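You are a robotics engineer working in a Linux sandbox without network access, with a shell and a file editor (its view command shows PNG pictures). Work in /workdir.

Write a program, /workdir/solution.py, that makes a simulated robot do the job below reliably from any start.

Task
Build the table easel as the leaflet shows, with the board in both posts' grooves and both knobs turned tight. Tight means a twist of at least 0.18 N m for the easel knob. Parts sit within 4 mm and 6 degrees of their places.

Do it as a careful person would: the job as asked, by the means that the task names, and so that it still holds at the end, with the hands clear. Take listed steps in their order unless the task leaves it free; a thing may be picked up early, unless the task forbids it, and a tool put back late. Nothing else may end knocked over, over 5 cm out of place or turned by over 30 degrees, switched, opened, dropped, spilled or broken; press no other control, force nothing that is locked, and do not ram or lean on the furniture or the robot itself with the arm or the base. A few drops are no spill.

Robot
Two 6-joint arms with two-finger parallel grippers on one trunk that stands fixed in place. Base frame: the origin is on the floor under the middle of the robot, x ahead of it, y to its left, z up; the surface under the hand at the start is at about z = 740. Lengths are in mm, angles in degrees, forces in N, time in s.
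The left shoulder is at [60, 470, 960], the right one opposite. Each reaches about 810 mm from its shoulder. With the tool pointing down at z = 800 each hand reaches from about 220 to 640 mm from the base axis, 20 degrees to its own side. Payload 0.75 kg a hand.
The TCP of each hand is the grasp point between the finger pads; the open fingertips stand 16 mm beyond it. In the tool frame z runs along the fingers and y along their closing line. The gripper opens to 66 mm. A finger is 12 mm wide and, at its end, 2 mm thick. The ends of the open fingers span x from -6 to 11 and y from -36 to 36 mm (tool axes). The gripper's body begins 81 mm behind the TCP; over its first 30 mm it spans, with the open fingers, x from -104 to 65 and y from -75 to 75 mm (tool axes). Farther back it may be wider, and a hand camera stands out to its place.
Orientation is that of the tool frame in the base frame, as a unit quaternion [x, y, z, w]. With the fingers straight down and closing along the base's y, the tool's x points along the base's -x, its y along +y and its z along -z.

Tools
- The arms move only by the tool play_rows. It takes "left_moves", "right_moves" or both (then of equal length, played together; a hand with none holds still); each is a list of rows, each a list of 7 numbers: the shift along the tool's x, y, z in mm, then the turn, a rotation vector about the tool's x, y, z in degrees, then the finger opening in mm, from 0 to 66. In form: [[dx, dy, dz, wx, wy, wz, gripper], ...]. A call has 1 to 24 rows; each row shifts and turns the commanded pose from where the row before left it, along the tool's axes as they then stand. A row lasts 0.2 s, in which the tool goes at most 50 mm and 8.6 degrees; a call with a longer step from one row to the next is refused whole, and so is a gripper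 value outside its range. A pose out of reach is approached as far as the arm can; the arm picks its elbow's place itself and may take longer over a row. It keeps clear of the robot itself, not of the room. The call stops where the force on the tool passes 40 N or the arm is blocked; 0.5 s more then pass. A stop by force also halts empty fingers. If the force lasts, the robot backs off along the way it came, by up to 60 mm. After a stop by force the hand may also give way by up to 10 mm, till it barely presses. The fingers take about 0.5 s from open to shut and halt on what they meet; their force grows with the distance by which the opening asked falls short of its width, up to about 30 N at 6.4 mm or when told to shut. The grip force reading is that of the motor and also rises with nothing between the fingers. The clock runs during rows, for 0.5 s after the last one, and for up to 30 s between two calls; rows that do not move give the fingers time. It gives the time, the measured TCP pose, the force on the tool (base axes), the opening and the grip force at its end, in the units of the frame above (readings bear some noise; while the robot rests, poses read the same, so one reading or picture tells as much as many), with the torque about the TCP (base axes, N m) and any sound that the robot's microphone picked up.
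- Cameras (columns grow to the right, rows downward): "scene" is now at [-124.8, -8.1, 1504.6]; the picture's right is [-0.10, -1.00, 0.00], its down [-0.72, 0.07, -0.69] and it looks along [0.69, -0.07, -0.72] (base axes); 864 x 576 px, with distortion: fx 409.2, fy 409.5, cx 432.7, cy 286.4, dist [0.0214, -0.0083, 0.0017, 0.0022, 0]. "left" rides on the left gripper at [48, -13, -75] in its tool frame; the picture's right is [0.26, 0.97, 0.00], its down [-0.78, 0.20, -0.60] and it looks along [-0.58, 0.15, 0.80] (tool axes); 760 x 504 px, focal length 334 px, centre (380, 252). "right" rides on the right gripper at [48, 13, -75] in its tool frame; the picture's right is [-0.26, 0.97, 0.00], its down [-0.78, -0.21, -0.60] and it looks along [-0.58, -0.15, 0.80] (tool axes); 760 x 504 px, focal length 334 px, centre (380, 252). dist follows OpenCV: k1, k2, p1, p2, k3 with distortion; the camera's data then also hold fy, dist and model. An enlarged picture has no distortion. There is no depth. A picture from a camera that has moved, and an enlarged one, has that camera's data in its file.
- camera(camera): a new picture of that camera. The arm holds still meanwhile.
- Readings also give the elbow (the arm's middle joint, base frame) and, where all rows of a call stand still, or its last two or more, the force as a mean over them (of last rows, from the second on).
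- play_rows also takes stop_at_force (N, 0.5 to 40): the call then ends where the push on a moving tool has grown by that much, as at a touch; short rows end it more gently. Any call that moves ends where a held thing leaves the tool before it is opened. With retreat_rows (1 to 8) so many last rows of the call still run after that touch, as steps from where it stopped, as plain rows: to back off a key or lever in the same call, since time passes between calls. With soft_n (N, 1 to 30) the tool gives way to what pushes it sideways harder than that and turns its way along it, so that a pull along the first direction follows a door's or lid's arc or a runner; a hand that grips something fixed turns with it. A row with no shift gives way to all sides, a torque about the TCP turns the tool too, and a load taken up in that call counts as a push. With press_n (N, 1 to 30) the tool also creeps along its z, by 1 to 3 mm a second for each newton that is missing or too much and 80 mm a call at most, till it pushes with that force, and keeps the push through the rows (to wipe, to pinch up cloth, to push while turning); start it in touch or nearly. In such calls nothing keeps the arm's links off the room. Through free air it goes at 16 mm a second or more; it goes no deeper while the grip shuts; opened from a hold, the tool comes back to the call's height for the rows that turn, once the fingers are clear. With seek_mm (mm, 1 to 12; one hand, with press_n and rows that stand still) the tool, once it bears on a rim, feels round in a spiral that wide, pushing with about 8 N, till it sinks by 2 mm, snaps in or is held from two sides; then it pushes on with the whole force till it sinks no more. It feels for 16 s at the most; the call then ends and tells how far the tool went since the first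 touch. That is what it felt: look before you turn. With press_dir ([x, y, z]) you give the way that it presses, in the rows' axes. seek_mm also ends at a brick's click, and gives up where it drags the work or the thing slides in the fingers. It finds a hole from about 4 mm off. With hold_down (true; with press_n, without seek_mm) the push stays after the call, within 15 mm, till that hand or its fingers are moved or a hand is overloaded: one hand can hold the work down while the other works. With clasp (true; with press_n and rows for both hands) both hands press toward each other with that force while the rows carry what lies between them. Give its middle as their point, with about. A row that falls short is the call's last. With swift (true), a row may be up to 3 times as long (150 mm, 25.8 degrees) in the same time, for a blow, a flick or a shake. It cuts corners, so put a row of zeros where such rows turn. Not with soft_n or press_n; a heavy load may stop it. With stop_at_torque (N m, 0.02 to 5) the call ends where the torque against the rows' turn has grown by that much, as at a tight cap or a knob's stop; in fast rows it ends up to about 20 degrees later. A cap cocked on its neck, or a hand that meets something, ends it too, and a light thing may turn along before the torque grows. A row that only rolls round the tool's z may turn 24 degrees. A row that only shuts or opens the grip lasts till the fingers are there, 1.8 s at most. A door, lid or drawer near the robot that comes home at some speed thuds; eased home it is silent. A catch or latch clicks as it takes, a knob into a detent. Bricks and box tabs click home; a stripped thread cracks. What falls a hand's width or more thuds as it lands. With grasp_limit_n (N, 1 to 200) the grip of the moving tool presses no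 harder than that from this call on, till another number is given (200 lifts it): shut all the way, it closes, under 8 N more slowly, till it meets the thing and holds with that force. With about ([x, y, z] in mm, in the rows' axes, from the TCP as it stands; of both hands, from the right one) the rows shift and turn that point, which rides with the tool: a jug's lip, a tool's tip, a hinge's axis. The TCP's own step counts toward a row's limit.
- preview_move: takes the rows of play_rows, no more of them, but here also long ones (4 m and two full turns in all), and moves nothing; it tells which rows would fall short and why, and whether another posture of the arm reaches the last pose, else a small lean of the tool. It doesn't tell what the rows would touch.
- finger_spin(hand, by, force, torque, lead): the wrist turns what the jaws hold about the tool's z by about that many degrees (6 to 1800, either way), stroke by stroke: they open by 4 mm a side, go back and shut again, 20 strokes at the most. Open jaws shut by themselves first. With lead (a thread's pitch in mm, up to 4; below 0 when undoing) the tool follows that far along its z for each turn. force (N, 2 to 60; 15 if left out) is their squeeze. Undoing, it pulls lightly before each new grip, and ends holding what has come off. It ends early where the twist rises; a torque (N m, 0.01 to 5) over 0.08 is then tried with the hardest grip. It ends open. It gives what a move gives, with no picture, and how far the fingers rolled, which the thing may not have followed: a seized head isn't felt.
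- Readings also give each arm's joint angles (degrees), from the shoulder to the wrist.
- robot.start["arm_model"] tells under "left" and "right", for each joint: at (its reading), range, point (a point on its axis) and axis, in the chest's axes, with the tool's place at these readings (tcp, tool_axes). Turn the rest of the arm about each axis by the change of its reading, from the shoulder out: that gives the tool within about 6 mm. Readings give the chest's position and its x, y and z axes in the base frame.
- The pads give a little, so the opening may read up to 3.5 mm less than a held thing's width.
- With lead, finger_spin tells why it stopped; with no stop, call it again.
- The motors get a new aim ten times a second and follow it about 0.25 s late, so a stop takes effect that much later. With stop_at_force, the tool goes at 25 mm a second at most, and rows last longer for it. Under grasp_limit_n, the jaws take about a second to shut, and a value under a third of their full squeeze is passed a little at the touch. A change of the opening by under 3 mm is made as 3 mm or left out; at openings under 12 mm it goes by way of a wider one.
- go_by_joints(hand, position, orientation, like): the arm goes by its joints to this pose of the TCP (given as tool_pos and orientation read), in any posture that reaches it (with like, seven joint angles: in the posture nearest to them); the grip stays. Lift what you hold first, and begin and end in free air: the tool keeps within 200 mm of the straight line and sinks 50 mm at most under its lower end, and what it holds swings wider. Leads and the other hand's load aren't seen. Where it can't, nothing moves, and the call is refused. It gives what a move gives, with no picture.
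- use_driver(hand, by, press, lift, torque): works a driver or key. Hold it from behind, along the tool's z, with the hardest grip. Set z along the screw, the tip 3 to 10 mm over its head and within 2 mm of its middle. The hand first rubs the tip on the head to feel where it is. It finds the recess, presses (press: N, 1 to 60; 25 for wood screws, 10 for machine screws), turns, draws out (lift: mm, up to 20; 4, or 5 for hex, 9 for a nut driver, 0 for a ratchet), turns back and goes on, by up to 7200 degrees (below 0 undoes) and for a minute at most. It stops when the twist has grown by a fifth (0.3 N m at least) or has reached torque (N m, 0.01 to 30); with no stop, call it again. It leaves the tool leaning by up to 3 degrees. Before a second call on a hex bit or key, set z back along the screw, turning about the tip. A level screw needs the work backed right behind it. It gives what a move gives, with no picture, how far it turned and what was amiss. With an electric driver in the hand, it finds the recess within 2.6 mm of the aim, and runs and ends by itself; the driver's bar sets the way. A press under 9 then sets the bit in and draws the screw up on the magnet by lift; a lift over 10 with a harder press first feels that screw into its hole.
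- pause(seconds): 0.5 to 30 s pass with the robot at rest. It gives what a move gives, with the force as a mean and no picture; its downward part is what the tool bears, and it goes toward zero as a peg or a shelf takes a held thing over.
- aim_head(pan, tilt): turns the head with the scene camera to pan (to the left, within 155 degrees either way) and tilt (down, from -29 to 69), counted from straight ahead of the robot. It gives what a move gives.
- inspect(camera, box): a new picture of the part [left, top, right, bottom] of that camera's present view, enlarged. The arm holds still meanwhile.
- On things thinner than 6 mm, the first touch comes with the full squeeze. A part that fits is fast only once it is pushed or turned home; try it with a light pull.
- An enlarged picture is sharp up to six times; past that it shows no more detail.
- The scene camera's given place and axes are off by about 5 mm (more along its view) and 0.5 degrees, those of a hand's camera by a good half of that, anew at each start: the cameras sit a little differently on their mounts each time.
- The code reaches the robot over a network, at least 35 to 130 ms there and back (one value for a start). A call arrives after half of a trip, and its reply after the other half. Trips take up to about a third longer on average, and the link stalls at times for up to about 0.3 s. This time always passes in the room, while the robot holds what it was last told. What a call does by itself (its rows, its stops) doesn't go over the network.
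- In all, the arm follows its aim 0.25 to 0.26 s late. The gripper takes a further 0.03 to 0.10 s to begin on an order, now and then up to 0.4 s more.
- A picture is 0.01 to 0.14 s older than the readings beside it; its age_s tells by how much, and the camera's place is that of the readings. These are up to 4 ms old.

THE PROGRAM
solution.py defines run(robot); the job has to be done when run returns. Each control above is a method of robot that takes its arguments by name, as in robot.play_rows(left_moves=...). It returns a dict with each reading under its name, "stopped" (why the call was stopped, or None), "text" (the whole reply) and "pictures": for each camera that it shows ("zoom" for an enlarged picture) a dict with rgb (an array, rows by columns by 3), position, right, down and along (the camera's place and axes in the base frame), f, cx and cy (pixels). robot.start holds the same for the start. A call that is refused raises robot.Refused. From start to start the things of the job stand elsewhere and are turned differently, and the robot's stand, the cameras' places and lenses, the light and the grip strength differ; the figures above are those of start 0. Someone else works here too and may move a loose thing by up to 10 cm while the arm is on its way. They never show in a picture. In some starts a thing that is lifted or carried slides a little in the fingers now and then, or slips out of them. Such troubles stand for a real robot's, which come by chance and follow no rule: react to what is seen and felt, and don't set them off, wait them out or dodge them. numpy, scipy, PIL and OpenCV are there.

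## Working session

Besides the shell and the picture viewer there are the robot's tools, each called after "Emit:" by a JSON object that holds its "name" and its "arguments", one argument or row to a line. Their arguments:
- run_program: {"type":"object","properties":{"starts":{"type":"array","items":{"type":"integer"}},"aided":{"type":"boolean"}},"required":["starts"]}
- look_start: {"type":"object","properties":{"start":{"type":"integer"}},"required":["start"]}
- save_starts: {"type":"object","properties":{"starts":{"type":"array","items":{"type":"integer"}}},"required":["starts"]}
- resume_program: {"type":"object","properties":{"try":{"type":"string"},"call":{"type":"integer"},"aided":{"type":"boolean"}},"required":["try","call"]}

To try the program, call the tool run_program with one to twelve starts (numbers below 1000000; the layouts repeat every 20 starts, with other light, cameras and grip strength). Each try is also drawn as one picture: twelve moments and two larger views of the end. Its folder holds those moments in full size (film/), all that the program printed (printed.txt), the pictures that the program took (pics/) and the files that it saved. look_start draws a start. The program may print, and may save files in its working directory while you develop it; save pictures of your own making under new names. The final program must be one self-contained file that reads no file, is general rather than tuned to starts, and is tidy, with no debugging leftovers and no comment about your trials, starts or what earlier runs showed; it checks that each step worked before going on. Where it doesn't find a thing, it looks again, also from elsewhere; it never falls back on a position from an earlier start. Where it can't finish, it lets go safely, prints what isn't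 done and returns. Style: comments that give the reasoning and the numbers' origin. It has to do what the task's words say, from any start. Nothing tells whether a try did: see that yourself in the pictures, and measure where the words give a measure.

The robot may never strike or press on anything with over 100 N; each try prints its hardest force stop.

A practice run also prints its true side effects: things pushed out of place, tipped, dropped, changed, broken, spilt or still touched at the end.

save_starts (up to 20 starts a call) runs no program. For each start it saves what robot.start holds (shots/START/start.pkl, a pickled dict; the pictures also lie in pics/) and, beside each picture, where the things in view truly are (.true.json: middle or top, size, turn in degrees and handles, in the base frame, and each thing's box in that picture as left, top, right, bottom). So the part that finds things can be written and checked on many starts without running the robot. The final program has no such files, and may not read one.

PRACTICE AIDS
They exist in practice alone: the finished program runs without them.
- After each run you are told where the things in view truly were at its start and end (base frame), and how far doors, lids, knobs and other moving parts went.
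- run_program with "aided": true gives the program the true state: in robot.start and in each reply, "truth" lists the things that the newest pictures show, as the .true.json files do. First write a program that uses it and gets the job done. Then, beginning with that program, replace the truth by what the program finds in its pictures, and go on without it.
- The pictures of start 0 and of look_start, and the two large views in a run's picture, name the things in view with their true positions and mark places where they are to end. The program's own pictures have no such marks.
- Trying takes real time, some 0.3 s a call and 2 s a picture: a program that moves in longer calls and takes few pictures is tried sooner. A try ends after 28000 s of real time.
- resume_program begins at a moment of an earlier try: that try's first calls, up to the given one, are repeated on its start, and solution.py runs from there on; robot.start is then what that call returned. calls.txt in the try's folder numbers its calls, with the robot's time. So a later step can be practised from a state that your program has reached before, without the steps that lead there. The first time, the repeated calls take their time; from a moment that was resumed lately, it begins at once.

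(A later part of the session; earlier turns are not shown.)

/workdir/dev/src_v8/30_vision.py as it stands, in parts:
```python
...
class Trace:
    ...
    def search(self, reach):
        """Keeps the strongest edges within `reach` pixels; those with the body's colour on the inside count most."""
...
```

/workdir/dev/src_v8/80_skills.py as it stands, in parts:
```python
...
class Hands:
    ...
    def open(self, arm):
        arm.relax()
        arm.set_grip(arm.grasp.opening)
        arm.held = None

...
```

```bash
cd /workdir; cat src/90_job.py; cat dev/ed.py
```

```text
# ---------------------------------------------------------------------------
# The job, in the leaflet's order.
# ---------------------------------------------------------------------------

def stretch(x, y):
    """The mm by which a base lying across at this spot is too far off for elbows bent by 45 degrees:
    for the left hand with the board, or for either hand over the stud on its side."""
    ahead, aside, _ = shoulder(1)
    return max(0, np.hypot(x - ahead, aside - y) - 595, np.hypot(x - ahead, aside - POST_X + abs(y)) - 528)


class Uprights:
    """The base's frame, shifted and turned to where the two posts' tops put it. The posts have some play
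    in their sockets, and board, rail and knobs have to meet them where they stand."""

    def __init__(self, goals):
        self.goals = goals

    def posts(self):
        return [goal.part for goal in self.goals if goal.part]

    @property
    def pose(self):
        left, right = (apply(goal.part.pose if goal.part else goal.poses()[0], (0, 0, POST_LENGTH)) for goal in self.goals)
        return frame(Z, right - left, (left + right) / 2) @ shift(0, 0, SOCKET_DEPTH - POST_LENGTH)


class Builder:
    PONDERING = 240.0       # s for a plan; a plain one takes a few, but the ways with two stops are all but endless

    def __init__(self, robot):
        self.room = Room(robot)
        self.hands = Hands(self.room)
        self.planner = self.hands.planner
        self.goals, self.trouble, self.deadline, self.drags = [], None, None, 0
        self.bound_for, self.deliveries = None, 0       # of the part that was taken last

    @property
    def base(self):
        return self.room.base

    @property
    def carrier(self):
        return next((arm for arm in self.room.arms if arm.held), None)

    def prepare(self):
        room = self.room
        for arm in room.arms:
            room.fit_camera(arm)
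            arm.jump(self.hands.home(arm))
        room.face_table()
        room.take_stock()
        if not room.all("base"):
            self.hands.look_around()
        if not room.all("base"):
            raise Trouble("the base isn't to be seen")
        for arm in room.arms:
            self.hands.calibrate(arm)
        if room.missing():
            self.hands.look_around()
        if len(room.all("tray")) < 2:
            raise Trouble("a tray isn't to be seen")
        self.list_goals()

    def list_goals(self):
        """Of each pair the place that is harder to reach from the parts' tray comes first."""
        base, sides, flips = self.base, dict(left=-1, right=1), [a @ b for a in turns(Z, 2) for b in turns(X, 2)]
        forks = [Goal(f"{side} fork", "fork", base, shift(sides[side] * FORK_X, FORK_Y, -SOCKET_DEPTH) @ turn(Z, 90),
                      SOCKET_DEPTH, alike=turns(Z, 2)) for side in ("right", "left")]
        roll = Goal("paper roll", "roll", base, shift(0, FORK_Y, NOTCH_FLOOR + 5 - SOCKET_DEPTH) @ turn(Y, 90), 18,
                    [(0, 0, -FORK_X), (0, 0, FORK_X)], [a @ b for a in turns(Z, 12) for b in turns(X, 2)], forks)
        posts = [Goal(f"{side} post", "post", base, shift(s * POST_X, 0, -SOCKET_DEPTH) @ turn(Z, 90 + 90 * s),
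                      SOCKET_DEPTH) for side, s in sides.items()]
        uprights, top = Uprights(posts), POST_LENGTH - SOCKET_DEPTH
        board = Goal("board", "board", uprights, shift(0, 0, BOARD_HEIGHT / 2), top,
                     [(s * BOARD_WIDTH / 2, 0, -BOARD_HEIGHT / 2) for s in (-1, 1)], flips, posts)
        rail = Goal("rail", "rail", uprights, shift(0, 0, top + RAIL_THICKNESS / 2), STUD_LENGTH,
                    [(s * POST_X, 0, -RAIL_THICKNESS / 2) for s in (-1, 1)], flips, [*posts, board])
        knobs = [Goal(f"{side} knob", "knob", uprights, shift(s * POST_X, 0, top + RAIL_THICKNESS + THREAD_LENGTH),
                      STUD_LENGTH - RAIL_THICKNESS - THREAD_LENGTH, alike=turns(Z, 12), under=[rail])
                 for side, s in sides.items()]
        cups = [Goal(f"{side} cup", "cup", base, shift(sides[side] * CUP_X, CUP_Y, -SOCKET_DEPTH), SOCKET_DEPTH,
                     alike=turns(Z, 16)) for side in ("right", "left")]
        self.goals, self.rail = [*forks, roll, *posts, board, rail, *knobs, *cups], rail

    # -- the base

    def base_place(self):
        """Both studs are in reach of a hand from above only if the base lies across, near the table's edge, and as
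        nearly before the robot as the trays allow with 8 mm to spare. Its front lines up with theirs. Where that
        leaves the arms stretched it comes up to 40 mm nearer, which is about how far the table's edge is before the trays."""
        x = self.room.area()[0][0] + 92
        rims = (apply(tray.pose, tray.shape.skin) for tray in self.room.all("tray"))
        right, left = sorted((rim[rim[:, 0] < max(x + 110, rim[:, 0].min() + 30), 1] for rim in rims), key=np.mean)
        between, spare = (right.max() + left.min()) / 2, max(0, (left.min() - right.max()) / 2 - 138)
        y = np.clip(0, between - spare, between + spare)
        return shift(x - min(1.8 * stretch(x, y), 40), y, BASE_TOP) @ turn(Z, -90)

    def base_path(self):
        """The base is turned midway between the trays, by a quarter turn or so at a time, with its corners on the table.
        A drag ends within some 4 mm of its aim; the more it takes, the less is asked of it."""
        place = self.base_place()
        distance, angle = gap(place, self.base.pose)
        if distance < 22 and angle < 8 and stretch(*self.base.pose[:2, 3]) < stretch(*place[:2, 3]) + 4 + 2 * self.drags:
            return None
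        marks = [self.base.pose]
        if angle > 25:
            now = heading(self.base.pose[:3, 0])
            rest = wrap(-90 - now)
            right, left = sorted((corners(tray)[:, 1] for tray in self.room.all("tray")), key=np.mean)
            pivot = shift(max(self.room.area()[0][0] + 140, 375), (right.max() + left.min()) / 2, BASE_TOP)
            marks += [pivot @ turn(Z, now), pivot @ turn(Z, now + (rest if angle < 110 else rest / 2))]
        if angle < 110:
            marks.append(place)
        path = marks[:1]
        for a, b in zip(marks, marks[1:]):
            count = int(np.dot(gap(a, b), (1, 1.7)) / 16) + 1      # a recess goes 1.7 mm for each degree
            path += [blend(a, b, k / count) for k in range(1, count + 1)]
        return path

    # -- the parts

    def survey(self, afresh=False):
        """Clears the view, finds what has moved, and notes what has dropped into a place of its own accord."""
        self.hands.park(*self.room.arms)
        self.room.review()
        if afresh:
            self.room.recount()
        if self.room.missing():
            self.hands.look_around()
        for part in self.room.parts():
            if not part.seat and not self.room.holder(part):
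                goal = next((goal for goal in self.goals
                             if goal.kind == part.name and not goal.part and goal.met_by(part, self.base)), None)
                if goal:
                    goal.seat(part, self.base)
                elif not part.bounds:
                    part.lay(flat=False)
        checkpoint(self)

    def sunk(self, part):
        """How deep a part is in one of the places for its kind, whichever way it is turned there."""
        misses = [(goal, goal.miss(part.pose)) for goal in self.goals if goal.kind == part.name]
        return max([0] + [goal.depth - miss[:, 2].min() for goal, miss in misses if np.abs(miss[:, :2]).max() < 6])

    def rise(self, part):
        """How far a part has to be lifted to be free."""
        return max(30, self.sunk(part) + HOVER)

    def stations(self, goal):
        """Places on the easel where a part can be put to be taken anew, by the other hand or from another side."""
        if goal.kind == "post":
            return [Goal("socket", "post", self.base, goal.local @ spin, goal.depth) for spin in turns(Z, 4)[1:]]
        if goal.kind in ("fork", "cup"):
            return [other for other in self.goals if other.kind == goal.kind and other is not goal and not other.part]
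        if goal.kind == "knob":
            top = goal.local[2, 3] - THREAD_LENGTH
            return [Goal("rail's top", "knob", goal.parent, shift(x, 0, top), 0, alike=turns(Z, 12), under=goal.under)
                    for x in (-70, -45, -20)]
        return []

    def routes(self, part, takings, stops, *further):
        """First legs of the ways that bring a part to one of the `stops`, and on to one of each `further` list."""
        for stop in itertools.takewhile(lambda _: time.process_time() < self.deadline, stops):
            first = self.planner.transfer(part, takings, stop)
            if first and further:
                anew = self.planner.takings(part, first.end, max(30, stop.depth + HOVER), grasps(part.name, first.end))
                if rest := next(self.routes(part, anew, *further), None):
                    yield first._replace(cost=first.cost + rest.cost)
            elif first:
                yield first

    def plans(self, part, goal):
        """Lists of plans for a part, from the plain ones to the last resorts. One that has fallen may have to be laid
        down otherwise first, a round one perhaps on its side; and it may leave the fingers only 3 mm on either side.
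        At the very last the hand gives up 3 mm of the margin that it keeps in taking it."""
        stations = self.stations(goal)
        for spare in (14, 6):
            takings = self.planner.takings(part, part.pose, self.rise(part), grasps(part.name, part.pose, spare))
            yield self.routes(part, takings, [goal])
            yield self.routes(part, takings, stations, [goal])
            roomy = [taking for taking in takings if taking.room() > TIGHT]
            berths = self.planner.berths(part)
            yield self.routes(part, roomy, berths, [goal])
            stops = (self.planner.berths(part, True), berths) if goal.kind in ("cup", "knob") else (berths, stations)
            yield self.routes(part, roomy, *stops, [goal])
        takings = [taking._replace(room=lambda room=taking.room: room() + 3) for taking in takings]
        yield self.routes(part, takings, [goal])
        yield self.routes(part, takings, stations, [goal])

    def plan(self, goal):
        """The best plan that brings a part to the goal or nearer to it, with as few stops on the way as can be."""
        earlier = [other.part for other in self.goals[:self.goals.index(goal)]]
        plans, self.deadline = [], time.process_time() + self.PONDERING
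        for rivals in zip(*[self.plans(part, goal) for part in self.room.all(goal.kind) if part not in earlier]):
            if plans := [plan for routes in rivals for plan in itertools.islice(routes, 3)]:
                break
        if not plans:
            raise Trouble(f"no hand can bring a {goal.kind} to its place")
        plan = min(plans, key=lambda plan: plan.cost)
        note("PLAN", goal.title, "->", plan.goal.title, round(plan.cost, 1), plan.arm.hand, plan.grasp.point, plan.start.round(), plan.arrival.round())
        return plan

    def berth(self, arm):
        """Where a held part can be put down: where it came from if that is still free, else on a tray."""
        part, origin = arm.held, arm.origin
        others = placed(thing for thing in self.room.parts() if thing is not part)
        free = origin.parent is not FURNITURE or clearance([(part.shape, shift(0, 0, 4) @ origin.local)], others) > 0
        places = [origin] * bool(free) + self.planner.berths(part)
        return next((place for place in places if self.planner.delivery(arm, place)), None)

    def advance(self, goal, failures):
        """One step toward filling a place. After a failure, a part that is still in a hand is taken on to where
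        it was bound. If it can't get there, or has failed to three times, it is put down to be taken anew."""
        if not self.carrier:
            if any(goal in other.under and other.part for other in self.goals) and not goal.part:
                raise Trouble("other parts are in its way")
            if goal.kind != "cup" and failures < 6 and (path := self.base_path()):
                self.drags += 1
                return self.hands.drag(self.base, path, self.base_place())
            if goal.part:
                return self.hands.tighten(goal)
            plan = self.plan(goal)
            self.bound_for, self.deliveries = plan.goal, 0
            self.hands.pick(plan, self.rise(plan.part))
        arm = self.carrier
        self.deliveries += 1
        if self.deliveries > 3 or not self.planner.delivery(arm, self.bound_for):
            return self.put_away()
        self.hands.place(arm, self.bound_for)

    def put_away(self):
        """If no berth can be reached, the hand goes back as it came and puts the part down as it now holds it."""
        arm = self.carrier
        berth = self.berth(arm)
        self.bound_for = berth or arm.origin
        note("PLAN put down ->", berth and berth.title, "[]")
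        if berth:
            return self.hands.place(arm, berth)
        self.hands.go(arm, arm.lifted)
        self.hands.set_down(arm)

    def lean(self):
        """The level shift that would bring the rail over the sockets, seen in one picture with the base."""
        rail = self.rail.part
        self.base.loosen((1, 1, 0), (0, 0, 0.5))
        for part in self.room.parts():
            if part.name in ("post", "board", "rail", "knob"):
                on_top = part.name in ("rail", "knob")
                part.loosen(on_top * np.array([0.5, 2.5, 0]), (1, 0, 0.3))
        self.room.look([], [np.r_[corners(self.base), corners(rail)]], [self.base, rail])
        note("LEAN", rail.local[:3, 3], *[knob.local[:3, 3] for knob in self.room.all("knob")])
        return -rail.local[1, 3] * self.base.pose[:3, 1]

    def set_upright(self):
        """Tightening can leave the frame leaning in its sockets by as much as the task's 4 mm allow. From half of
        that on it is set upright, held by the rail so that the knobs aren't disturbed."""
        for _ in range(3):
            way, rail = self.lean(), self.rail.part
            across = [grasp for grasp in grasps("rail", rail.pose) if grasp.axis[1]]
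            plan = np.linalg.norm(way) > 2 and self.planner.transfer(
                rail, self.planner.takings(rail, rail.pose, 0, across), Berth("rail", rail.pose))
            if not plan:
                break
            self.hands.shove(plan, way)
            self.hands.park(plan.arm)

    def recover(self):
        """Frees the hands after a step went wrong. A part that is still held is lifted clear.
        One that is gone may have dropped back to where it came from, or into its place."""
        for arm in self.room.arms:
            part = arm.held
            arm.jump(arm.q)
            if part:
                arm.set_grip(0, GRIP_FORCE.get(part.name, 200))
            if part and arm.grasp.holds(arm.opening):
                arm.move(shift(0, 0, self.rise(part)) @ arm.tool.pose, free=False)
            elif part or arm.grip == 0:
                if part:
                    guesses = [part.pose, self.bound_for.resting(part.pose)]
                    part.pose = arm.origin.resting(part.pose)
                    arm.origin.seat(part, self.base)
                    part.guesses = [part.local @ inverse(part.pose) @ guess for guess in guesses]
                self.hands.open(arm)
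                self.hands.back_off(arm)

    def attempt(self, step, *arguments):
        """Whatever goes wrong in a step, the hands still have to be freed and the outcome told."""
        try:
            step(*arguments)
            return True
        except Exception as trouble:
            note("TROUBLE", step.__name__, trouble, "" if isinstance(trouble, Trouble) else _tb.format_exc())
            self.trouble = trouble
            return False

    def work(self, step, *arguments):
        worked = self.attempt(step, *arguments)
        if not worked:
            self.attempt(self.recover)
        self.attempt(self.survey)
        return worked

    def build(self):
        """Each place gets 14 steps, 8 of which may fail; after every third failure the loose parts are looked for afresh.
        The leaflet's order is binding, so the work ends at a place that stays empty."""
        if not any(self.attempt(self.prepare) for _ in range(3)):
            return print(f"Nothing is built: {self.trouble}.")
        steps, failures = Counter(), Counter()
        while (goal := next((goal for goal in self.goals if not goal.done), None)) and steps[goal] < 14 and failures[goal] < 8:
            steps[goal] += 1
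            self.planner.whim = 2.0 * failures[goal]
            if not self.work(self.advance, goal, failures[goal]):
                failures[goal] += 1
                if failures[goal] % 3 == 0:
                    self.attempt(self.survey, True)
        cause = self.trouble
        if self.carrier:
            self.work(self.put_away)
        if self.carrier:
            self.work(self.hands.set_down, self.carrier)
        upright = not goal and any(self.work(self.set_upright) for _ in range(2))
        undone = [goal.title + " (in place, not tight)" * bool(goal.part) for goal in self.goals if not goal.done]
        unseen = [goal.title for goal in self.goals if goal.part in self.room.unseen]
        print(f"Not done: {', '.join(undone)}. Last trouble: {cause}." if undone else "The easel is built.")
        if unseen:
            print(f"Put in place, but not made out at the last look: {', '.join(unseen)}.")
        if not undone and not upright:
            print("It isn't checked that the frame stands upright.")


def run(robot):
    Builder(robot).build()
def sub(p,a,b,n=1):
    p='/workdir/src/'+[f for f in __import__('os').listdir('/workdir/src') if f.startswith(str(p))][0]
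    s=open(p).read(); assert s.count(a)>=1,(p,a[:60]); open(p,'w').write(s.replace(a,b) if n==0 else s.replace(a,b,n))
def between(p,a,b,new):
    p='/workdir/src/'+[f for f in __import__('os').listdir('/workdir/src') if f.startswith(str(p))][0]
    s=open(p).read(); i=s.index(a); j=s.index(b,i) if b else len(s); open(p,'w').write(s[:i]+new+s[j:])
```

```bash
cd /workdir; sed -n 270,332p src/70_plan.py; cat dev/fits.py; cat dev/t64.py
```

```text
        self.lot = np.random.default_rng(0)
        self.whim = 0.0     # how much chance adds to a plan's cost, so that what failed isn't just repeated
        self.barred = []    # arms and postures to which no way was found; they count against later plans

    def obstacles(self, arm, without=()):
        """Beyond the trays stands the leaflet, 265 mm high; a wall there keeps the hands off it."""
        far = max((corners(tray)[:, 0].max() for tray in self.room.all("tray")), default=WORK_AREA[1][0] - 150)
        wall = (WALL_SHAPE, shift(far + 15))
        others = [body for other in self.room.arms if other is not arm for body in other.bodies]
        return [wall] + placed(body for body in self.room.things + others + [FURNITURE] if body not in without)

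    def ways(self, goals):
        """Ways to a posture for each of some arms, in the order in which they go. One may bar the other's way,
        so both orders are tried; as a rule the hand nearer the robot has to come first and leave last."""
        arms = sorted(goals, key=lambda arm: arm.model(goals[arm])[0, 3] - arm.tool.pose[0, 3])
        for order in itertools.permutations(arms):
            ways = []
            with contextlib.suppress(Trouble):
                for arm in order:
                    ways.append((arm, self.way(arm, goals[arm], [(other, way[-1]) for other, way in ways])))
                return ways
        raise Trouble(f"no free way for the {' and '.join(arm.hand for arm in arms)} arm")

    def way(self, arm, goal, moved=()):
        """Postures through which the arm gets to `goal` by its joints. Where it can't go straight, it is
        raised at the shoulder or folded at the elbow on the way; failing that, detours are drawn by lot.
        The way keeps 25 mm from everything. Its ends have less, and it leaves them as steeply as it can.
        `moved` lists the other arm and its posture, if that arm goes first."""
        obstacles = self.obstacles(arm, [arm.held, *(body for other, _ in moved for body in other.bodies)])
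        for other, q in moved:
            obstacles += hand_at(other, other.model(q), other.opening) + limbs_at(other, q)
        outposts = np.r_[[PINCH], apply(arm.held.local, arm.held.shape.corners) if arm.held else np.zeros((0, 3))]

        def room_at(q):
            tool = arm.model(q)
            load = [(arm.held.shape, tool @ arm.held.local)] if arm.held else []
            return clearance(hand_at(arm, tool, arm.opening) + limbs_at(arm, q) + load, obstacles, 25)

        ends = [(apply(arm.model(q), outposts), room_at(q)) for q in (arm.q, goal)]
        known = {}

        def free(a, b, slack, slope):
            count = int(np.abs(b - a) @ (10, 10, 8, 5, 6, 3) / 22) + 2     # mm that the hand goes for a degree
            for share in sorted(np.arange(1, count + 1) / count, key=lambda s: abs(s - 0.5)):
                q = a + (b - a) * share
                if q.tobytes() not in known:
                    inside = np.all((q > JOINT_LOW) & (q < JOINT_HIGH))
                    known[q.tobytes()] = room_at(q) if inside else -np.inf, apply(arm.model(q), outposts)
                room, points = known[q.tobytes()]
                if all(room < min(25, at_end - 1.5 + slope * max(0, np.linalg.norm(points - end, axis=1).max() - slack))
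                       for end, at_end in ends):
                    return False
            return True

        def escapes(q):
            """Straight up, and straight back along the fingers and then up."""
            tool = arm.model(q)
            runs = [[shift(0, 0, 70) @ tool], [shift(0, 0, 15) @ tool @ shift(0, 0, -60)]]
            return [[]] + [run for run in (arm.trace(run, q) for run in runs) if run]

        lifts = [size * np.array(way) for size in (7, 14, 24, 36) for way in ((0, -1, 0, 0, 1, 0), (0, -1.3, 0.8, 0, 0.5, 0))]
        detours = []
        for out, back in itertools.product(escapes(arm.q), escapes(goal)):
"""fits.py RUN_DIR n [n ...] : redraws recorded fits into dev/a.png"""
exec(open('/workdir/dev/lib.py').read())
note=lambda *a:None
def records(d):
    f=open(f'/workdir/runs/{d}/fits.pkl','rb'); L=[]
    while True:
        try: L.append(pickle.load(f))
        except Exception: return L
_maps={}
def picmap(d):
    if d not in _maps:
        c=f'/workdir/runs/{d}/map.pkl'
        if not os.path.exists(c): pickle.dump({int(cv2.imread(p)[::8,::8].sum()):p for p in glob.glob(f'/workdir/runs/{d}/pics/*.png')},open(c,'wb'))
        _maps[d]=pickle.load(open(c,'rb'))
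    return _maps[d]
_S={('finger',s):finger_shape(s) for s in(-1,1)}|{('tool',s):palm_shape(s) for s in(-1,1)}
def scene(d,r,start=False):
    B=[Body(n,_S.get((n,np.sign(s))) or {**SHAPES,'upper arm':UPPER_ARM_SHAPE,'forearm':FOREARM_SHAPE}.get(n),l) for n,s,l,p,pv in r['bodies']]
    for b,(n,s,l,p,pv) in zip(B,r['bodies']): b.parent=None if p is None else B[p]; b.pivot=pv
    for b,bd in zip(B,r.get('bounds',[])): b.bounds=bd
    for k,dbt,st in zip(r['free'],r['doubts'],r['starts']):
        if start: B[k].local=st; B[k].doubt=dbt
    V=[View({**pic,'rgb':cv2.imread(picmap(d)[cs])[:,:,::-1]},B[c],off,bal) for cs,pic,off,bal,c in r['views']]
    return V,*[[B[k] for k in r[key]] for key in('subjects','free','others')]
def paint(fit,views,label=''):
    ims=[]
    for v in views:
        im=np.clip(v.rgb[:,:,::-1],0,255).astype('u1').copy()
        for t in fit.traces:
            if t.view is v:
                for p,h in zip(v.project(apply(t.body.pose,t.points))[0],t.hits()): cv2.circle(im,(int(p[0]*16),int(p[1]*16)),16,(0,255,0) if h else (255,0,255),-1,cv2.LINE_AA,4)
        cv2.putText(im,label,(5,22),0,0.8,(0,255,255),2); ims.append(im)
    return ims
if __name__=='__main__':
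    d=sys.argv[1]; R=records(d); ims=[]
    for n in sys.argv[2:]:
        r=[r for r in R if r['n']<=int(n.rstrip('as')) and (r['tag']!='')==('a' in n)][-1]; V,*rest=scene(d,r,'s' in n); fit=Fit(V,*rest); ims+=paint(fit,V,str(r['n']))
        print(r['n'],' '.join('%s %.2f'%(b.name,fit.firmness(b)) for b in dict.fromkeys(t.body for t in fit.traces)))
    mont(ims,2,'/workdir/dev/a.png',1 if len(ims)<5 else 0.8)
"""dry run of the whole plan on saved layouts (N) and on shuffled ones (rN)"""
s=open('/workdir/dev/t13.py').read(); exec(s[:s.index('def dry')])
note=lambda *a:None
def layout(tag):
    if tag[0]!='r':
        i=int(tag); B=mock(i)
        for j in range(i+200,i+260,20):
            if B.room.missing() and os.path.exists(f'/workdir/shots/{j}'): B=mock(j)
        if 'tray' in B.room.missing():
            t=B.room.all('tray')[0]; T=[x for x in B.room.all('rail')][0]
            B.room.things.append(Body('tray',SHAPES['tray'],shift(t.pose[0,3],t.pose[1,3]-620*np.sign(t.pose[1,3]),t.pose[2,3])))
        return B
    rng=np.random.default_rng(int(tag[1:]))
    while True:
        B=mock(int(rng.integers(20)))
        if not B.room.missing(): break
    R=B.room; trays=sorted(R.all('tray'),key=lambda t:t.pose[1,3]); x=rng.uniform(395,510); mid=rng.choice([rng.uniform(-110,110),rng.choice([-1,1])*rng.uniform(70,115)]); half=rng.uniform(300,330)
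    groups=[[t for t in R.things if t is tr or t.name not in('tray','base') and covers(tr,middle(t))] for tr in trays]
    for tr,g,s in zip(trays,groups,(-1,1)):
        m=shift(x+rng.uniform(-10,15),mid+s*half,tr.pose[2,3])@turn(Z,rng.uniform(-7,8))@inverse(tr.pose)
        for t in g: t.pose=m@t.pose
    R.base.pose=shift(x+rng.uniform(-55,15),mid+rng.uniform(-20,20),BASE_TOP)@turn(Z,rng.choice([-90,0,180,90])+rng.uniform(-12,12))
    for a in R.arms: a.errors[:15]=rng.normal(0,1,15)*np.r_[.5,.3,.3,2.4,1.5,3,8,5,2,.2,.3,.2,.3,.3,.3]; a.q=B.hands.home(a); a.update_bodies()
    return B
def put(a,q,opening=None):
    a.q=q; a.update_bodies()
    if opening is not None: a.opening=opening
    for f,s in zip(a.fingers,(-1,1)): f.local=shift(0,s*a.opening/2)
def dry(tag):
    B=layout(tag); room=B.room; P=B.planner; H=B.hands; out=[]; t0=time.process_time(); rng=np.random.default_rng(len(tag)+int(tag.lstrip('r')))
    if room.missing(): return print(tag,'missing',room.missing())
    for t in room.parts(): t.lay()
    out.append('base %s %d'%(B.base.pose[:2,3].round(),heading(B.base.pose[:3,0])))
    for leg in range(6):
        if not (path:=B.base_path()): break
        try: path=H.plan_drag(B.base,path,B.base_place())[0]
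        except Trouble as e: out.append('FAILDRAG'); break
        B.base.pose=shift(*rng.normal(0,3,2))@path[-1]@turn(Z,rng.normal(0,1))
    out.append('-%d-> %s'%(leg,B.base.pose[:2,3].round()))
    for g in B.goals:
        fails=0; legs=[]
        while not g.part:
            t=time.process_time(); P.whim=2*fails
            try:
                if fails>3 or len(legs)>6: raise Trouble('')
                p=B.plan(g)
            except Trouble as e:
                legs.append('FAIL'); part=[x for x in room.all(g.kind) if all(x is not o.part for o in B.goals[:B.goals.index(g)])][0]; part.pose=g.poses()[0]; g.seat(part,B.base); break
            a=p.arm; was=(p.part.parent,p.part.local); n=0
            try:
                put(a,a.q,p.grasp.opening); P.way(a,p.start); n=1
                tools=p.grasp.approach(p.part.pose); tools.append(shift(0,0,B.rise(p.part)+p.grasp.extra_rise)@tools[-1]); put(a,a.trace(tools,p.start)[-1],p.grasp.width)
                p.part.attach(a.tool); p.part.local=inverse(p.grasp.local); a.held=p.part
                P.way(a,p.arrival); n=2; a.held=None; p.part.parent=None; p.part.local=p.end; was=(None,p.end)
                put(a,a.trace(P.setting(p.goal,p.grasp,p.end@p.grasp.local),p.arrival)[-1],p.grasp.opening)
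                P.way(a,H.home(a))
            except Trouble as e: legs.append('NOWAY%d'%n); fails+=1
            a.held=None; p.part.parent,p.part.local=was; put(a,H.home(a))
            if n==2:
                p.goal.seat(p.part,B.base); dt=time.process_time()-t
                legs.append(a.hand[0]+'%d'%p.cost+('' if p.goal is g else '>'+p.goal.title[:4])+('(%ds)'%dt if dt>40 else ''))
        if g.kind=='knob':
            try:
                a,q=P.spinning(g.part); put(a,a.q,54); P.way(a,q); legs.append('s%s%d'%(a.hand[0],q[2])); put(a,q); P.way(a,H.home(a))
            except Trouble as e: legs.append('FAILSPIN')
            for a in room.arms: put(a,H.home(a))
        out.append(g.kind[:2]+':'+','.join(legs))
    rail=B.rail.part; across=[x for x in grasps('rail',rail.pose) if x.axis[1]]
    out.append('shove' if P.transfer(rail,P.takings(rail,rail.pose,0,across),Berth('rail',rail.pose)) else 'NOSHOVE')
    print(tag,*out,'%ds'%(time.process_time()-t0),flush=True)
if __name__=='__main__':
  for tag in sys.argv[1:]: dry(tag)
```

```bash
cd /workdir; cat src/30_vision.py
```

```text
# ---------------------------------------------------------------------------
# Vision: the shapes' edges are fitted to the edges in one or more pictures.
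# ---------------------------------------------------------------------------

def likeness(colour, rgb):
    """How much pixels look like a material, 0 to 1. Ratios of the channels are used, since they
    outlast shade and exposure; the bounds lie midway between the kit's colours."""
    log = np.log(rgb + 8.0)
    r, b, level = log[..., 0] - log[..., 1], log[..., 2] - log[..., 1], rgb.max(-1)
    if colour == "wood":
        return ramp(r - b, 0.16, 0.3) * ramp(r, 0.0, 0.07) * ramp(r, 0.6, 0.45) * ramp(b, -0.95, -0.75) * ramp(b, -0.05, -0.12)
    if colour == "blue":
        return ramp(b, 0.22, 0.36) * ramp(r, 0.15, 0.05) * ramp(b + r, -0.02, 0.08)
    if colour == "green":
        return ramp(r, -0.1, -0.2) * ramp(b, -0.03, -0.12)
    if colour == "yellow":
        return ramp(b, -0.6, -0.8) * ramp(r, 0.7, 0.5) * ramp(r + 0.42 * b, 0.0, -0.1)
    if colour == "red":
        return ramp(r, 0.25, 0.4) * ramp(r + 1.2 * b, 0.05, 0.2)
    if colour == "white":
        return ramp(np.abs(r - b - 0.04), 0.2, 0.1) * ramp(np.abs(r + b), 0.3, 0.2) * ramp(level, 50, 75)
    if colour == "tray":
        return ramp(b - r, 0.08, 0.15) * ramp(b, 0.36, 0.25) * ramp(b, -0.06, 0.0) * ramp(level, 45, 70)
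    if colour == "black":
        return ramp(level, 85, 60) * ramp(np.abs(r - b), 0.45, 0.3) * ramp(np.abs(r + b), 0.45, 0.3)
    return np.ones(r.shape)


def white_balance(rgb):
    """Gains that make the commonest pale colour, which is the table's, grey."""
    pixels = np.asarray(rgb, float)[::3, ::3].reshape(-1, 3)
    log = np.log(pixels[(pixels.max(1) > 90) & (pixels.max(1) < 245)] + 1)
    tints, tint = log - log.mean(1, keepdims=True), np.zeros(3)
    for width in (0.15, 0.1, 0.06, 0.04, 0.04, 0.04):
        near = np.exp(-0.5 * ((tints - tint) ** 2).sum(1) / width ** 2)
        tint = near @ tints / (near.sum() + 1e-9)
    return np.exp(-tint)


def balanced(rgb, balance):
    """Sunlight drives channels to the end of their range, and the gains would tint those. Such a channel is taken to be
    as strong as any other; red, which gives out first on wood, as stronger than green the way green is than blue."""
    raw = cv2.GaussianBlur(np.asarray(rgb, np.float32), (0, 0), 0.7)
    cut, rgb = ramp(raw, 240, 252), raw * np.float32(balance)
    rgb += cut * (rgb.max(-1, keepdims=True) - rgb)
    red, green, blue = np.moveaxis(rgb, -1, 0)
    red += cut[..., 0] * np.maximum(green * np.clip(green / (blue + 1), 1, 1.25) ** 0.6 - red, 0)
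    return rgb


class View:
    """A picture, and the body that carries the camera at `offset`."""
    BLURRED = 520.0     # from a hand this far off, things lie flat and small, and their edges run together

    def __init__(self, picture, carrier, offset=np.eye(4), balance=(1, 1, 1)):
        self.carrier, self.offset = carrier, offset
        self.rgb = balanced(picture["rgb"], balance)
        self.size = np.array(self.rgb.shape[1::-1])
        self.focal = np.array([picture["f"], picture.get("fy", picture["f"])], float)
        self.centre = np.array([picture["cx"], picture["cy"]], float) - 0.5    # pixels count from their corners
        self.dist = np.r_[np.ravel(picture.get("dist", [])), np.zeros(5)][:5]

    @property
    def pose(self):
        return self.carrier.pose @ self.offset

    def project(self, points):
        """Pixels and depths of points in the room."""
        q = apply(inverse(self.pose), points)
        depth = q[..., 2]
        x, y = (np.clip(q[..., k] / np.maximum(depth, 1.0), -1.8, 1.8) for k in (0, 1))
        k1, k2, p1, p2, k3 = self.dist
        rr = x * x + y * y
        radial = 1 + rr * (k1 + rr * (k2 + rr * k3))
        bent = np.stack([x * radial + 2 * p1 * x * y + p2 * (rr + 2 * x * x),
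                         y * radial + p1 * (rr + 2 * y * y) + 2 * p2 * x * y], -1)
        return bent * self.focal + self.centre, depth

    def shows(self, points, margin=3):
        pixels, depth = self.project(points)
        return (depth > 15) & np.all((pixels > margin) & (pixels < self.size - 1 - margin), -1)

    def may_show(self, body):
        centre = apply(body.pose, body.shape.middle)
        if self.carrier.parent and np.linalg.norm(centre - self.pose[:3, 3]) > self.BLURRED:
            return False
        pixels, depth = self.project(centre)
        reach = 1.5 * self.focal[0] * (body.shape.radius + 15) / max(depth, 1)
        return depth > -body.shape.radius and (depth < body.shape.radius or np.all((pixels > -reach) & (pixels < self.size + reach)))

    def sample(self, pixels):
        flat = np.asarray(pixels, np.float32).reshape(len(pixels), -1, 2)
        return cv2.remap(self.rgb, flat, None, cv2.INTER_LINEAR, borderMode=cv2.BORDER_REPLICATE).reshape(*pixels.shape[:-1], 3)


def stated_pose(picture):
    axes = np.array([picture["right"], picture["down"], picture["along"]], float).T
    return pose(Rotation.from_matrix(axes).as_matrix(), picture["position"])


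def hidden(points, eye, screens):
    """Which points of the room are covered by one of a list of (shape, pose)."""
    covered = np.zeros(len(points), bool)
    rays = unit(points - eye)
    for shape, where in screens:
        back = inverse(where)
        local_eye, local_points, local_rays = apply(back, eye), apply(back, points), rays @ back[:3, :3].T
        for solid in shape.solids:
            to_middle = solid.middle - local_eye
            near = ~covered & (to_middle @ to_middle - (local_rays @ to_middle) ** 2 < solid.radius ** 2)
            if near.any() and solid.distance(local_eye) > 0:
                covered[near] = solid.hides(local_points[near], local_eye)
    return covered


def gradients(points, directions, body, reference, free):
    """How far points of a body go in these directions, as seen from the body `reference`,
    for each mm or degree that one of the `free` bodies moves."""
    result = np.zeros((len(points), len(free), 6))
    for k, mover in enumerate(free):
        sign = (mover in body.lineage()) - (mover in reference.lineage())
        if sign:
            axes = mover.parent.pose[:3, :3] if mover.parent else np.eye(3)
            lever = points - apply(mover.pose, mover.pivot)
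            result[:, k] = sign * np.c_[directions @ axes, np.radians(np.cross(lever, directions) @ axes)]
    return result.reshape(len(points), -1)


class Trace:
    """The edges of one body that one view should show, and the edges found near them."""
    KEPT = 4      # rival edges kept for each point

    def __init__(self, view, body, others):
        self.view, self.body, self.others = view, body, others
        s, where = body.shape, body.pose
        eye = view.pose[:3, 3]
        sight = unit(apply(inverse(where), eye) - s.points)
        facing1, facing2 = (sight * s.normal1).sum(1), (sight * s.normal2).sum(1)
        contour = (facing1 > 0) != (facing2 > 0)
        crease = (facing1 > 0.15) & (facing2 > 0.15) & s.sharp
        # A face seen almost edge-on merges with the contour beside it, so it gives no crease and shows no holes.
        use = np.flatnonzero((contour | crease) & (~s.rims | (facing1 > 0.2)) & (np.abs((sight * s.tangents).sum(1)) < 0.95))
        across = unit(np.cross(sight[use], s.tangents[use]))
        across *= np.where((across * (s.normal1 + s.normal2)[use]).sum(1) < 0, -1, 1)[:, None]
        # Of a chamfer's two edges the contour is the outer one; a crease is taken midway between them.
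        first = ((s.inward1 - s.inward2)[use] * across).sum(1) > 0
        share = np.where(contour[use], first, 0.5)[:, None]
        points = s.points[use] + s.chamfers[use, None] * (share * s.inward1[use] + (1 - share) * s.inward2[use])
        # Close to the lens, a fraction of a mm in the pose moves an edge across many pixels.
        seen = view.shows(apply(where, points), 5) & (np.linalg.norm(apply(where, points) - eye, axis=1) > 35)
        seen[seen] = ~hidden(apply(where, (s.points[use] + 0.3 * across)[seen]), eye, placed(others))
        use, self.points, self.across = use[seen], points[seen], across[seen]
        self.contour, self.rim, self.colours = contour[use], s.rims[use], s.colours[use]
        self.pixels, depth = view.project(apply(where, self.points))
        self.scale = view.focal[0] / depth
        along = view.project(apply(where, self.points + 0.5 * s.tangents[use]))[0] - self.pixels
        outward = view.project(apply(where, self.points + 0.5 * self.across))[0] - self.pixels
        self.along = unit(along)
        self.normal = self.along[:, ::-1] * (1, -1)
        self.normal *= np.where((self.normal * outward).sum(1) < 0, -1, 1)[:, None]
        self.lengths = s.lengths[use] * np.minimum(1, 2 * np.linalg.norm(along, axis=1) / self.scale)

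    def __len__(self):
        return len(self.points)

    def search(self, reach):
        """Keeps the strongest edges within `reach` pixels; those with the body's colour on the inside count most."""
        steps = np.arange(-int(reach) - 4, int(reach) + 5)
        line = self.pixels[:, None] + self.normal[:, None] * steps[:, None]
        strip = sum(self.view.sample(line + self.along[:, None] * k) for k in (-2, 0, 2)) / 3
        slope = np.linalg.norm(strip[:, 2:] - strip[:, :-2], axis=-1)
        inner, outer = strip[:, 1:-7], strip[:, 7:-1]
        inside, outside = np.zeros(inner.shape[:2]), np.zeros(inner.shape[:2])
        for colour in set(self.colours):
            rows = self.colours == colour
            inside[rows], outside[rows] = likeness(colour, inner[rows]), likeness(colour, outer[rows])
        before, here, after = slope[:, 2:-4], slope[:, 3:-3], slope[:, 4:-2]
        contrast = np.linalg.norm(outer - inner, axis=-1) / (np.linalg.norm(outer + inner, axis=-1) / 2 + 40)
        own_beyond = (self.rim | ~self.contour)[:, None]
        strength = inside * np.where(own_beyond, 0.7 * outside, 1 - 0.55 * outside)
        if self.body.shape.colour != "black":
            strength *= 1 - 0.6 * likeness("black", outer) * ~own_beyond    # may be a finger's edge instead
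            strength = np.maximum(strength, 0.16)       # glare and deep shade take the colour away
        strength *= ramp(contrast, 0.035, 0.2)
        strength *= (here >= before) & (here > after) & (here > 2.5) * (here > 0.15 * np.linalg.norm(outer - inner, axis=-1))
        best = np.argsort(-strength, axis=1)[:, :self.KEPT]
        fine = np.clip((before - after) / (2 * np.minimum(before - 2 * here + after, -1e-3)), -0.5, 0.5)
        self.offsets = np.take_along_axis(steps[4:-4] + fine, best, 1)
        self.strengths = np.take_along_axis(strength, best, 1)

    def misses(self):
        """Pixels from each predicted edge to its rivals, at the bodies' present poses."""
        now = self.view.project(apply(self.body.pose, self.points))[0]
        return self.offsets - ((now - self.pixels) * self.normal).sum(1)[:, None]

    def hits(self):
        return ((np.abs(self.misses()) < 2.2 * self.noise()[:, None]) & (self.strengths > 0.1)).any(1)

    def jacobian(self, free):
        """Pixels that each edge point moves outward for each mm or degree that a free body moves."""
        points = apply(self.body.pose, self.points)
        camera = self.view.pose
        q = apply(inverse(camera), points)
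        pull = np.c_[self.normal, -(self.normal * q[:, :2]).sum(1) / q[:, 2]] * (self.view.focal[0] / q[:, 2:])
        return gradients(points, pull @ camera[:3, :3].T, self.body, self.view.carrier, free)

    def faint(self):
        """The edges that have the same colour on both sides. They show only where the light falls differently."""
        eye, colour = self.view.pose[:3, 3], self.body.shape.colour
        beyond = eye + 5 * (apply(self.body.pose, self.points + self.across) - eye)
        return ~self.contour | hidden(beyond, eye, placed(body for body in self.others if body.shape.colour == colour))

    def noise(self):
        """Pixels by which a true edge may miss: 0.5 px of the picture and 0.2 mm of the shape."""
        return np.hypot(0.5, 0.2 * self.scale)


class Fit:
    """Moves the free bodies, within their doubt, till the subjects' edges lie on those in the views.

    Each edge point is drawn to all its rivals by their strength and nearness; the nearness that
    counts shrinks from the whole doubt to the picture's noise, so wrong edges drop out."""
    CORRELATED = 10.0     # mm of an edge whose errors go together and count as one measurement
    TIE = 0.4             # mm by which a 6 mm stud may be off the middle of its 7 mm hole

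    def __init__(self, views, subjects, free, others=()):
        self.free, self.starts = free, [body.local for body in free]
        others = list(dict.fromkeys([*subjects, *others]))
        self.prior = self.covariance = block_diag(*[body.doubt for body in free])
        pairs = [(v, b) for v in views for b in subjects if v.may_show(b)]
        spread, last = 1.0, False
        while not last:
            self.traces = [t for t in (Trace(v, b, others) for v, b in pairs) if len(t) > 3]
            jacobians = [t.jacobian(free) for t in self.traces]
            loose = [spread * np.sqrt((j @ self.prior * j).sum(1)) for j in jacobians]
            widths = [np.hypot(each, 1.3 * t.noise()) for t, each in zip(self.traces, loose)]
            for t, width in zip(self.traces, widths):
                t.search(np.clip(2.5 * width.max(), 4, 90))
            for shrink in (1, 0.8, 0.65, 0.5):
                self.step(jacobians, [width * shrink for width in widths])
            last = all(np.median(each / t.noise()) < 1.2 for t, each in zip(self.traces, loose))
            spread *= 0.55

    def step(self, jacobians, widths):
        normal = np.linalg.inv(self.prior)
        pull = -normal @ np.concatenate([self.moved(body) for body in self.free])
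        for t, jacobian, width in zip(self.traces, jacobians, widths):
            width = np.maximum(width, 1.3 * t.noise())
            misses = t.misses()
            belief = t.strengths * np.exp(-0.5 * (misses / width[:, None]) ** 2)
            total = belief.sum(1)
            weight = total / (total + 0.15) * t.lengths / self.CORRELATED / np.maximum(t.noise(), 0.4 * width) ** 2
            normal += jacobian.T @ (jacobian * weight[:, None])
            pull += jacobian.T @ (weight * (belief * misses).sum(1) / (total + 1e-9))
        for body in self.free:
            for point, post, there in body.ties:
                if body.seat and post.seat and post in self.free:
                    spot = apply(body.pose, point)
                    jacobian = gradients(np.array([spot, spot]), np.array([X, Y]), body, post, self.free) / self.TIE
                    normal += jacobian.T @ jacobian
                    pull += jacobian.T @ (apply(post.pose, there) - spot)[:2] / self.TIE
        self.covariance = np.linalg.inv(normal)
        for body, step in zip(self.free, (self.covariance @ pull).reshape(-1, 6)):
            body.local = twist(step, apply(body.local, body.pivot)) @ body.local
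            body.confine()

    def moved(self, body):
        return difference(body.local, self.starts[self.free.index(body)], body.pivot)

    def undo(self):
        for body, start in zip(self.free, self.starts):
            body.local = start

    def lengths(self, bodies, views=None):
        """Millimetres of the bodies' edges that the pictures bear out, and that they should."""
        traces = [t for t in self.traces if t.body in bodies and t.view in (views or [t.view])]
        return sum(t.lengths[t.hits()].sum() for t in traces), sum(t.lengths.sum() for t in traces)

    def support(self, bodies, views=None):
        """The share that is borne out. Less than 60 mm of edge say little, and count as borne out."""
        found, expected = self.lengths(bodies, views)
        return 1 - (expected - found) / max(expected, 60)

    def score(self, *bodies):
        """Edges found less edges missed, to choose between poses."""
        found, expected = self.lengths(bodies)
        return found - 1.5 * (expected - found)

    def firmness(self, body):
        """The share of the body's edges that is borne out, in the direction where it is least: a post that
        has slid along itself still fits with its long edges, but not with its ends. A few mm of edge say little,
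        and so does a faint one that is missing."""
        found, expected = 5 * np.eye(3), 5 * np.eye(3)
        for t in (t for t in self.traces if t.body is body):
            across = t.normal @ t.view.pose[:3, :2].T
            expected += across.T @ (across * (t.lengths * np.maximum(~t.faint(), 0.3 + 0.7 * t.hits()))[:, None])
            found += across.T @ (across * (t.lengths * t.hits())[:, None])
        return np.linalg.eigvals(np.linalg.solve(expected, found)).real.min()

    def doubt(self, body):
        """The covariance that is left in a free body's pose."""
        k = 6 * self.free.index(body)
        return self.covariance[k:k + 6, k:k + 6]


def silhouette(shape, where, eye, height):
    """A shape's convex outline as seen from `eye`, cast on a level plane."""
    rays = apply(where, shape.bulk) - eye
    cast = eye[:2] + rays[:, :2] * ((height - eye[2]) / rays[:, 2:])
    return cv2.convexHull(cast.astype(np.float32))[:, 0]


def sightings(view, gains, shape, rest, floor, period, area, known):
    """Places (x, y, turn) where a shape, resting in the pose `rest`, fills a patch of its colour, the likeliest first.

    The picture is laid flat at the height of the shape's middle, 2 mm to a cell, and the silhouette is
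    slid over each patch in all turns. Its inside should be of that colour and a band round it not."""
    cell = 2.0
    corners = apply(rest, shape.corners)
    height = floor + corners[:, 2].max() / 2
    low = np.array(area[0], float)
    xs, ys = np.meshgrid(*[np.arange(a, b, cell) for a, b in zip(*area)])
    grid = np.stack([xs, ys, np.full_like(xs, height)], -1)
    mask = np.float32(likeness(shape.colour, view.sample(view.project(grid)[0]) * gains) * view.shows(grid, 1))
    eye = view.pose[:3, 3]
    for body in known:
        if body.shape.colour == shape.colour:
            cv2.fillConvexPoly(mask, np.int32((silhouette(body.shape, body.pose, eye, height) - low) / cell + 0.5), 0.0)
    reach = int(shape.radius * 1.3 / cell) + 8
    count, _, boxes, _ = cv2.connectedComponentsWithStats(np.uint8(mask > 0.6))
    padded = np.pad(mask, reach)
    found = []
    for left, top, width, depth, size in boxes[1:count]:
        middle = low + cell * np.array([left + width / 2, top + depth / 2])
        patch = padded[top:top + depth + 2 * reach, left:left + width + 2 * reach]
        for angle in np.arange(0, period, min(period, max(4, 400 / shape.radius))):
            outline = silhouette(shape, shift(*middle, floor) @ turn(Z, angle) @ rest, eye, height) - middle
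            inside = cv2.fillConvexPoly(np.zeros((2 * reach + 1,) * 2, np.float32), np.int32(outline / cell + reach + 0.5), 1.0)
            if size < 0.3 * inside.sum():
                break
            band = cv2.dilate(inside, np.ones((9, 9))) - inside
            scores = cv2.matchTemplate(patch, inside / inside.sum() - 0.7 * band / band.sum(), cv2.TM_CCORR)
            _, score, _, (column, row) = cv2.minMaxLoc(scores)
            found.append((score, *(low + cell * np.array([left + column, top + row])), angle))
    best = []
    for score, x, y, angle in sorted(found, reverse=True):
        if score > 0.4 and all(np.hypot(x - other[0], y - other[1]) > 20 for other in best):
            best.append((x, y, angle))
    return best
```

```bash
cd /workdir; cp -r src dev/src_v8b; cat > dev/t90.py <<'E'
import glob,re,numpy as np,collections
rows=[]
for f in sorted(glob.glob('/workdir/runs/02[5-9]_*/notes.txt')):
    cur=None
    for l in open(f):
        if ' PLAN ' in l or l.startswith('PLAN'):
            m=re.search(r'PLAN (.*?) -> (.*?) ([\d.]+) (left|right) \[(.*?)\] \[(.*?)\] \[(.*?)\]',l)
            cur=None
            if m: cur=dict(run=f.split('/')[-2],goal=m[1],to=m[2],cost=float(m[3]),hand=m[4],q=np.array(m[7].replace(',',' ').split(),float),n=0,nud=0); rows.append(cur)
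        elif cur and '  pushed' in l: cur['n']+=1
        elif cur and 'nudge' in l: cur['nud']+=1
for kind in('cup','fork','post','knob','rail'):
    R=[r for r in rows if kind in r['goal'] and r['to'] not in('tray',"rail's top") and r['n']]
    print(kind,len(R))
    for lo,hi in((0,40),(40,50),(50,60),(60,70),(70,85),(85,180)):
        S=[r for r in R if lo<=r['q'][2]<hi]
        if S: print('   elbow',lo,hi,len(S),'tries %.2f'%np.mean([r['n'] for r in S]),'max',max(r['n'] for r in S),'nudges/try %.1f'%(sum(r['nud'] for r in S)/sum(r['n'] for r in S)), 'cost %.1f'%np.mean([r['cost'] for r in S]))
print([ (r['run'],r['goal'],r['q'],r['n']) for r in rows if r['n']>5])
E
python3 dev/t90.py; grep -m3 PLAN runs/029_start334/notes.txt
```

```text
cup 59
   elbow 0 40 4 tries 1.75 max 4 nudges/try 7.3 cost 12.2
   elbow 40 50 6 tries 3.00 max 12 nudges/try 6.9 cost 7.6
   elbow 50 60 4 tries 1.25 max 2 nudges/try 6.0 cost 5.9
   elbow 60 70 10 tries 1.30 max 2 nudges/try 6.8 cost 4.9
   elbow 70 85 7 tries 1.43 max 3 nudges/try 6.2 cost 7.4
   elbow 85 180 28 tries 1.04 max 2 nudges/try 5.7 cost 4.4
fork 73
   elbow 50 60 5 tries 1.00 max 1 nudges/try 1.2 cost 14.2
   elbow 60 70 13 tries 1.23 max 2 nudges/try 1.6 cost 9.4
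   elbow 70 85 15 tries 1.67 max 5 nudges/try 1.5 cost 6.9
   elbow 85 180 40 tries 1.52 max 7 nudges/try 2.3 cost 7.1
post 101
   elbow 50 60 1 tries 2.00 max 2 nudges/try 2.5 cost 1.4
   elbow 60 70 6 tries 1.00 max 1 nudges/try 2.5 cost 1.2
   elbow 70 85 27 tries 1.56 max 4 nudges/try 2.4 cost 4.4
   elbow 85 180 67 tries 1.70 max 4 nudges/try 3.0 cost 5.7
knob 62
   elbow 40 50 13 tries 1.85 max 5 nudges/try 13.1 cost 3.8
   elbow 50 60 23 tries 1.65 max 8 nudges/try 13.7 cost 3.1
   elbow 60 70 10 tries 1.10 max 2 nudges/try 16.7 cost 0.6
   elbow 70 85 13 tries 1.15 max 2 nudges/try 15.6 cost 0.1
   elbow 85 180 3 tries 1.33 max 2 nudges/try 15.0 cost 0.2
rail 31
   elbow 40 50 13 tries 1.08 max 2 nudges/try 6.2 cost 6.3
   elbow 50 60 14 tries 1.14 max 2 nudges/try 7.4 cost 6.3
   elbow 60 70 4 tries 1.00 max 1 nudges/try 7.0 cost 5.6
[('027_start237', 'board', array([-51.,  21.,  51.,  -4.,  98.,  34.]), 22), ('027_start237', 'board', array([-51.,  21.,  51.,  -4.,  98.,  34.]), 30), ('027_start237', 'board', array([-51.,  21.,  51.,  -4.,  98.,  34.]), 20), ('028_start317', 'left knob', array([ 69.,  42.,  53., -14.,  35.,  13.]), 8), ('029_start330', 'left fork', array([-22.,  45.,  99.,  77., -64., -37.]), 7), ('029_start334', 'right cup', array([-74.,  55.,  47.,  19.,  74., 101.]), 12)]
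[71] PLAN right fork -> right fork 7.6 left [-0.   -3.28 46.  ] [-26.  45.  80. -15.  88. -19.] [-49.  48.  74. -76.  36.  99.]
[107] PLAN left fork -> left fork 7.9 left [-0.01 -2.52 46.  ] [-39.  36.  89.  -9.  69. -26.] [-27.  40. 111.  72. -63. -27.]
[180] PLAN put down -> tray []
```

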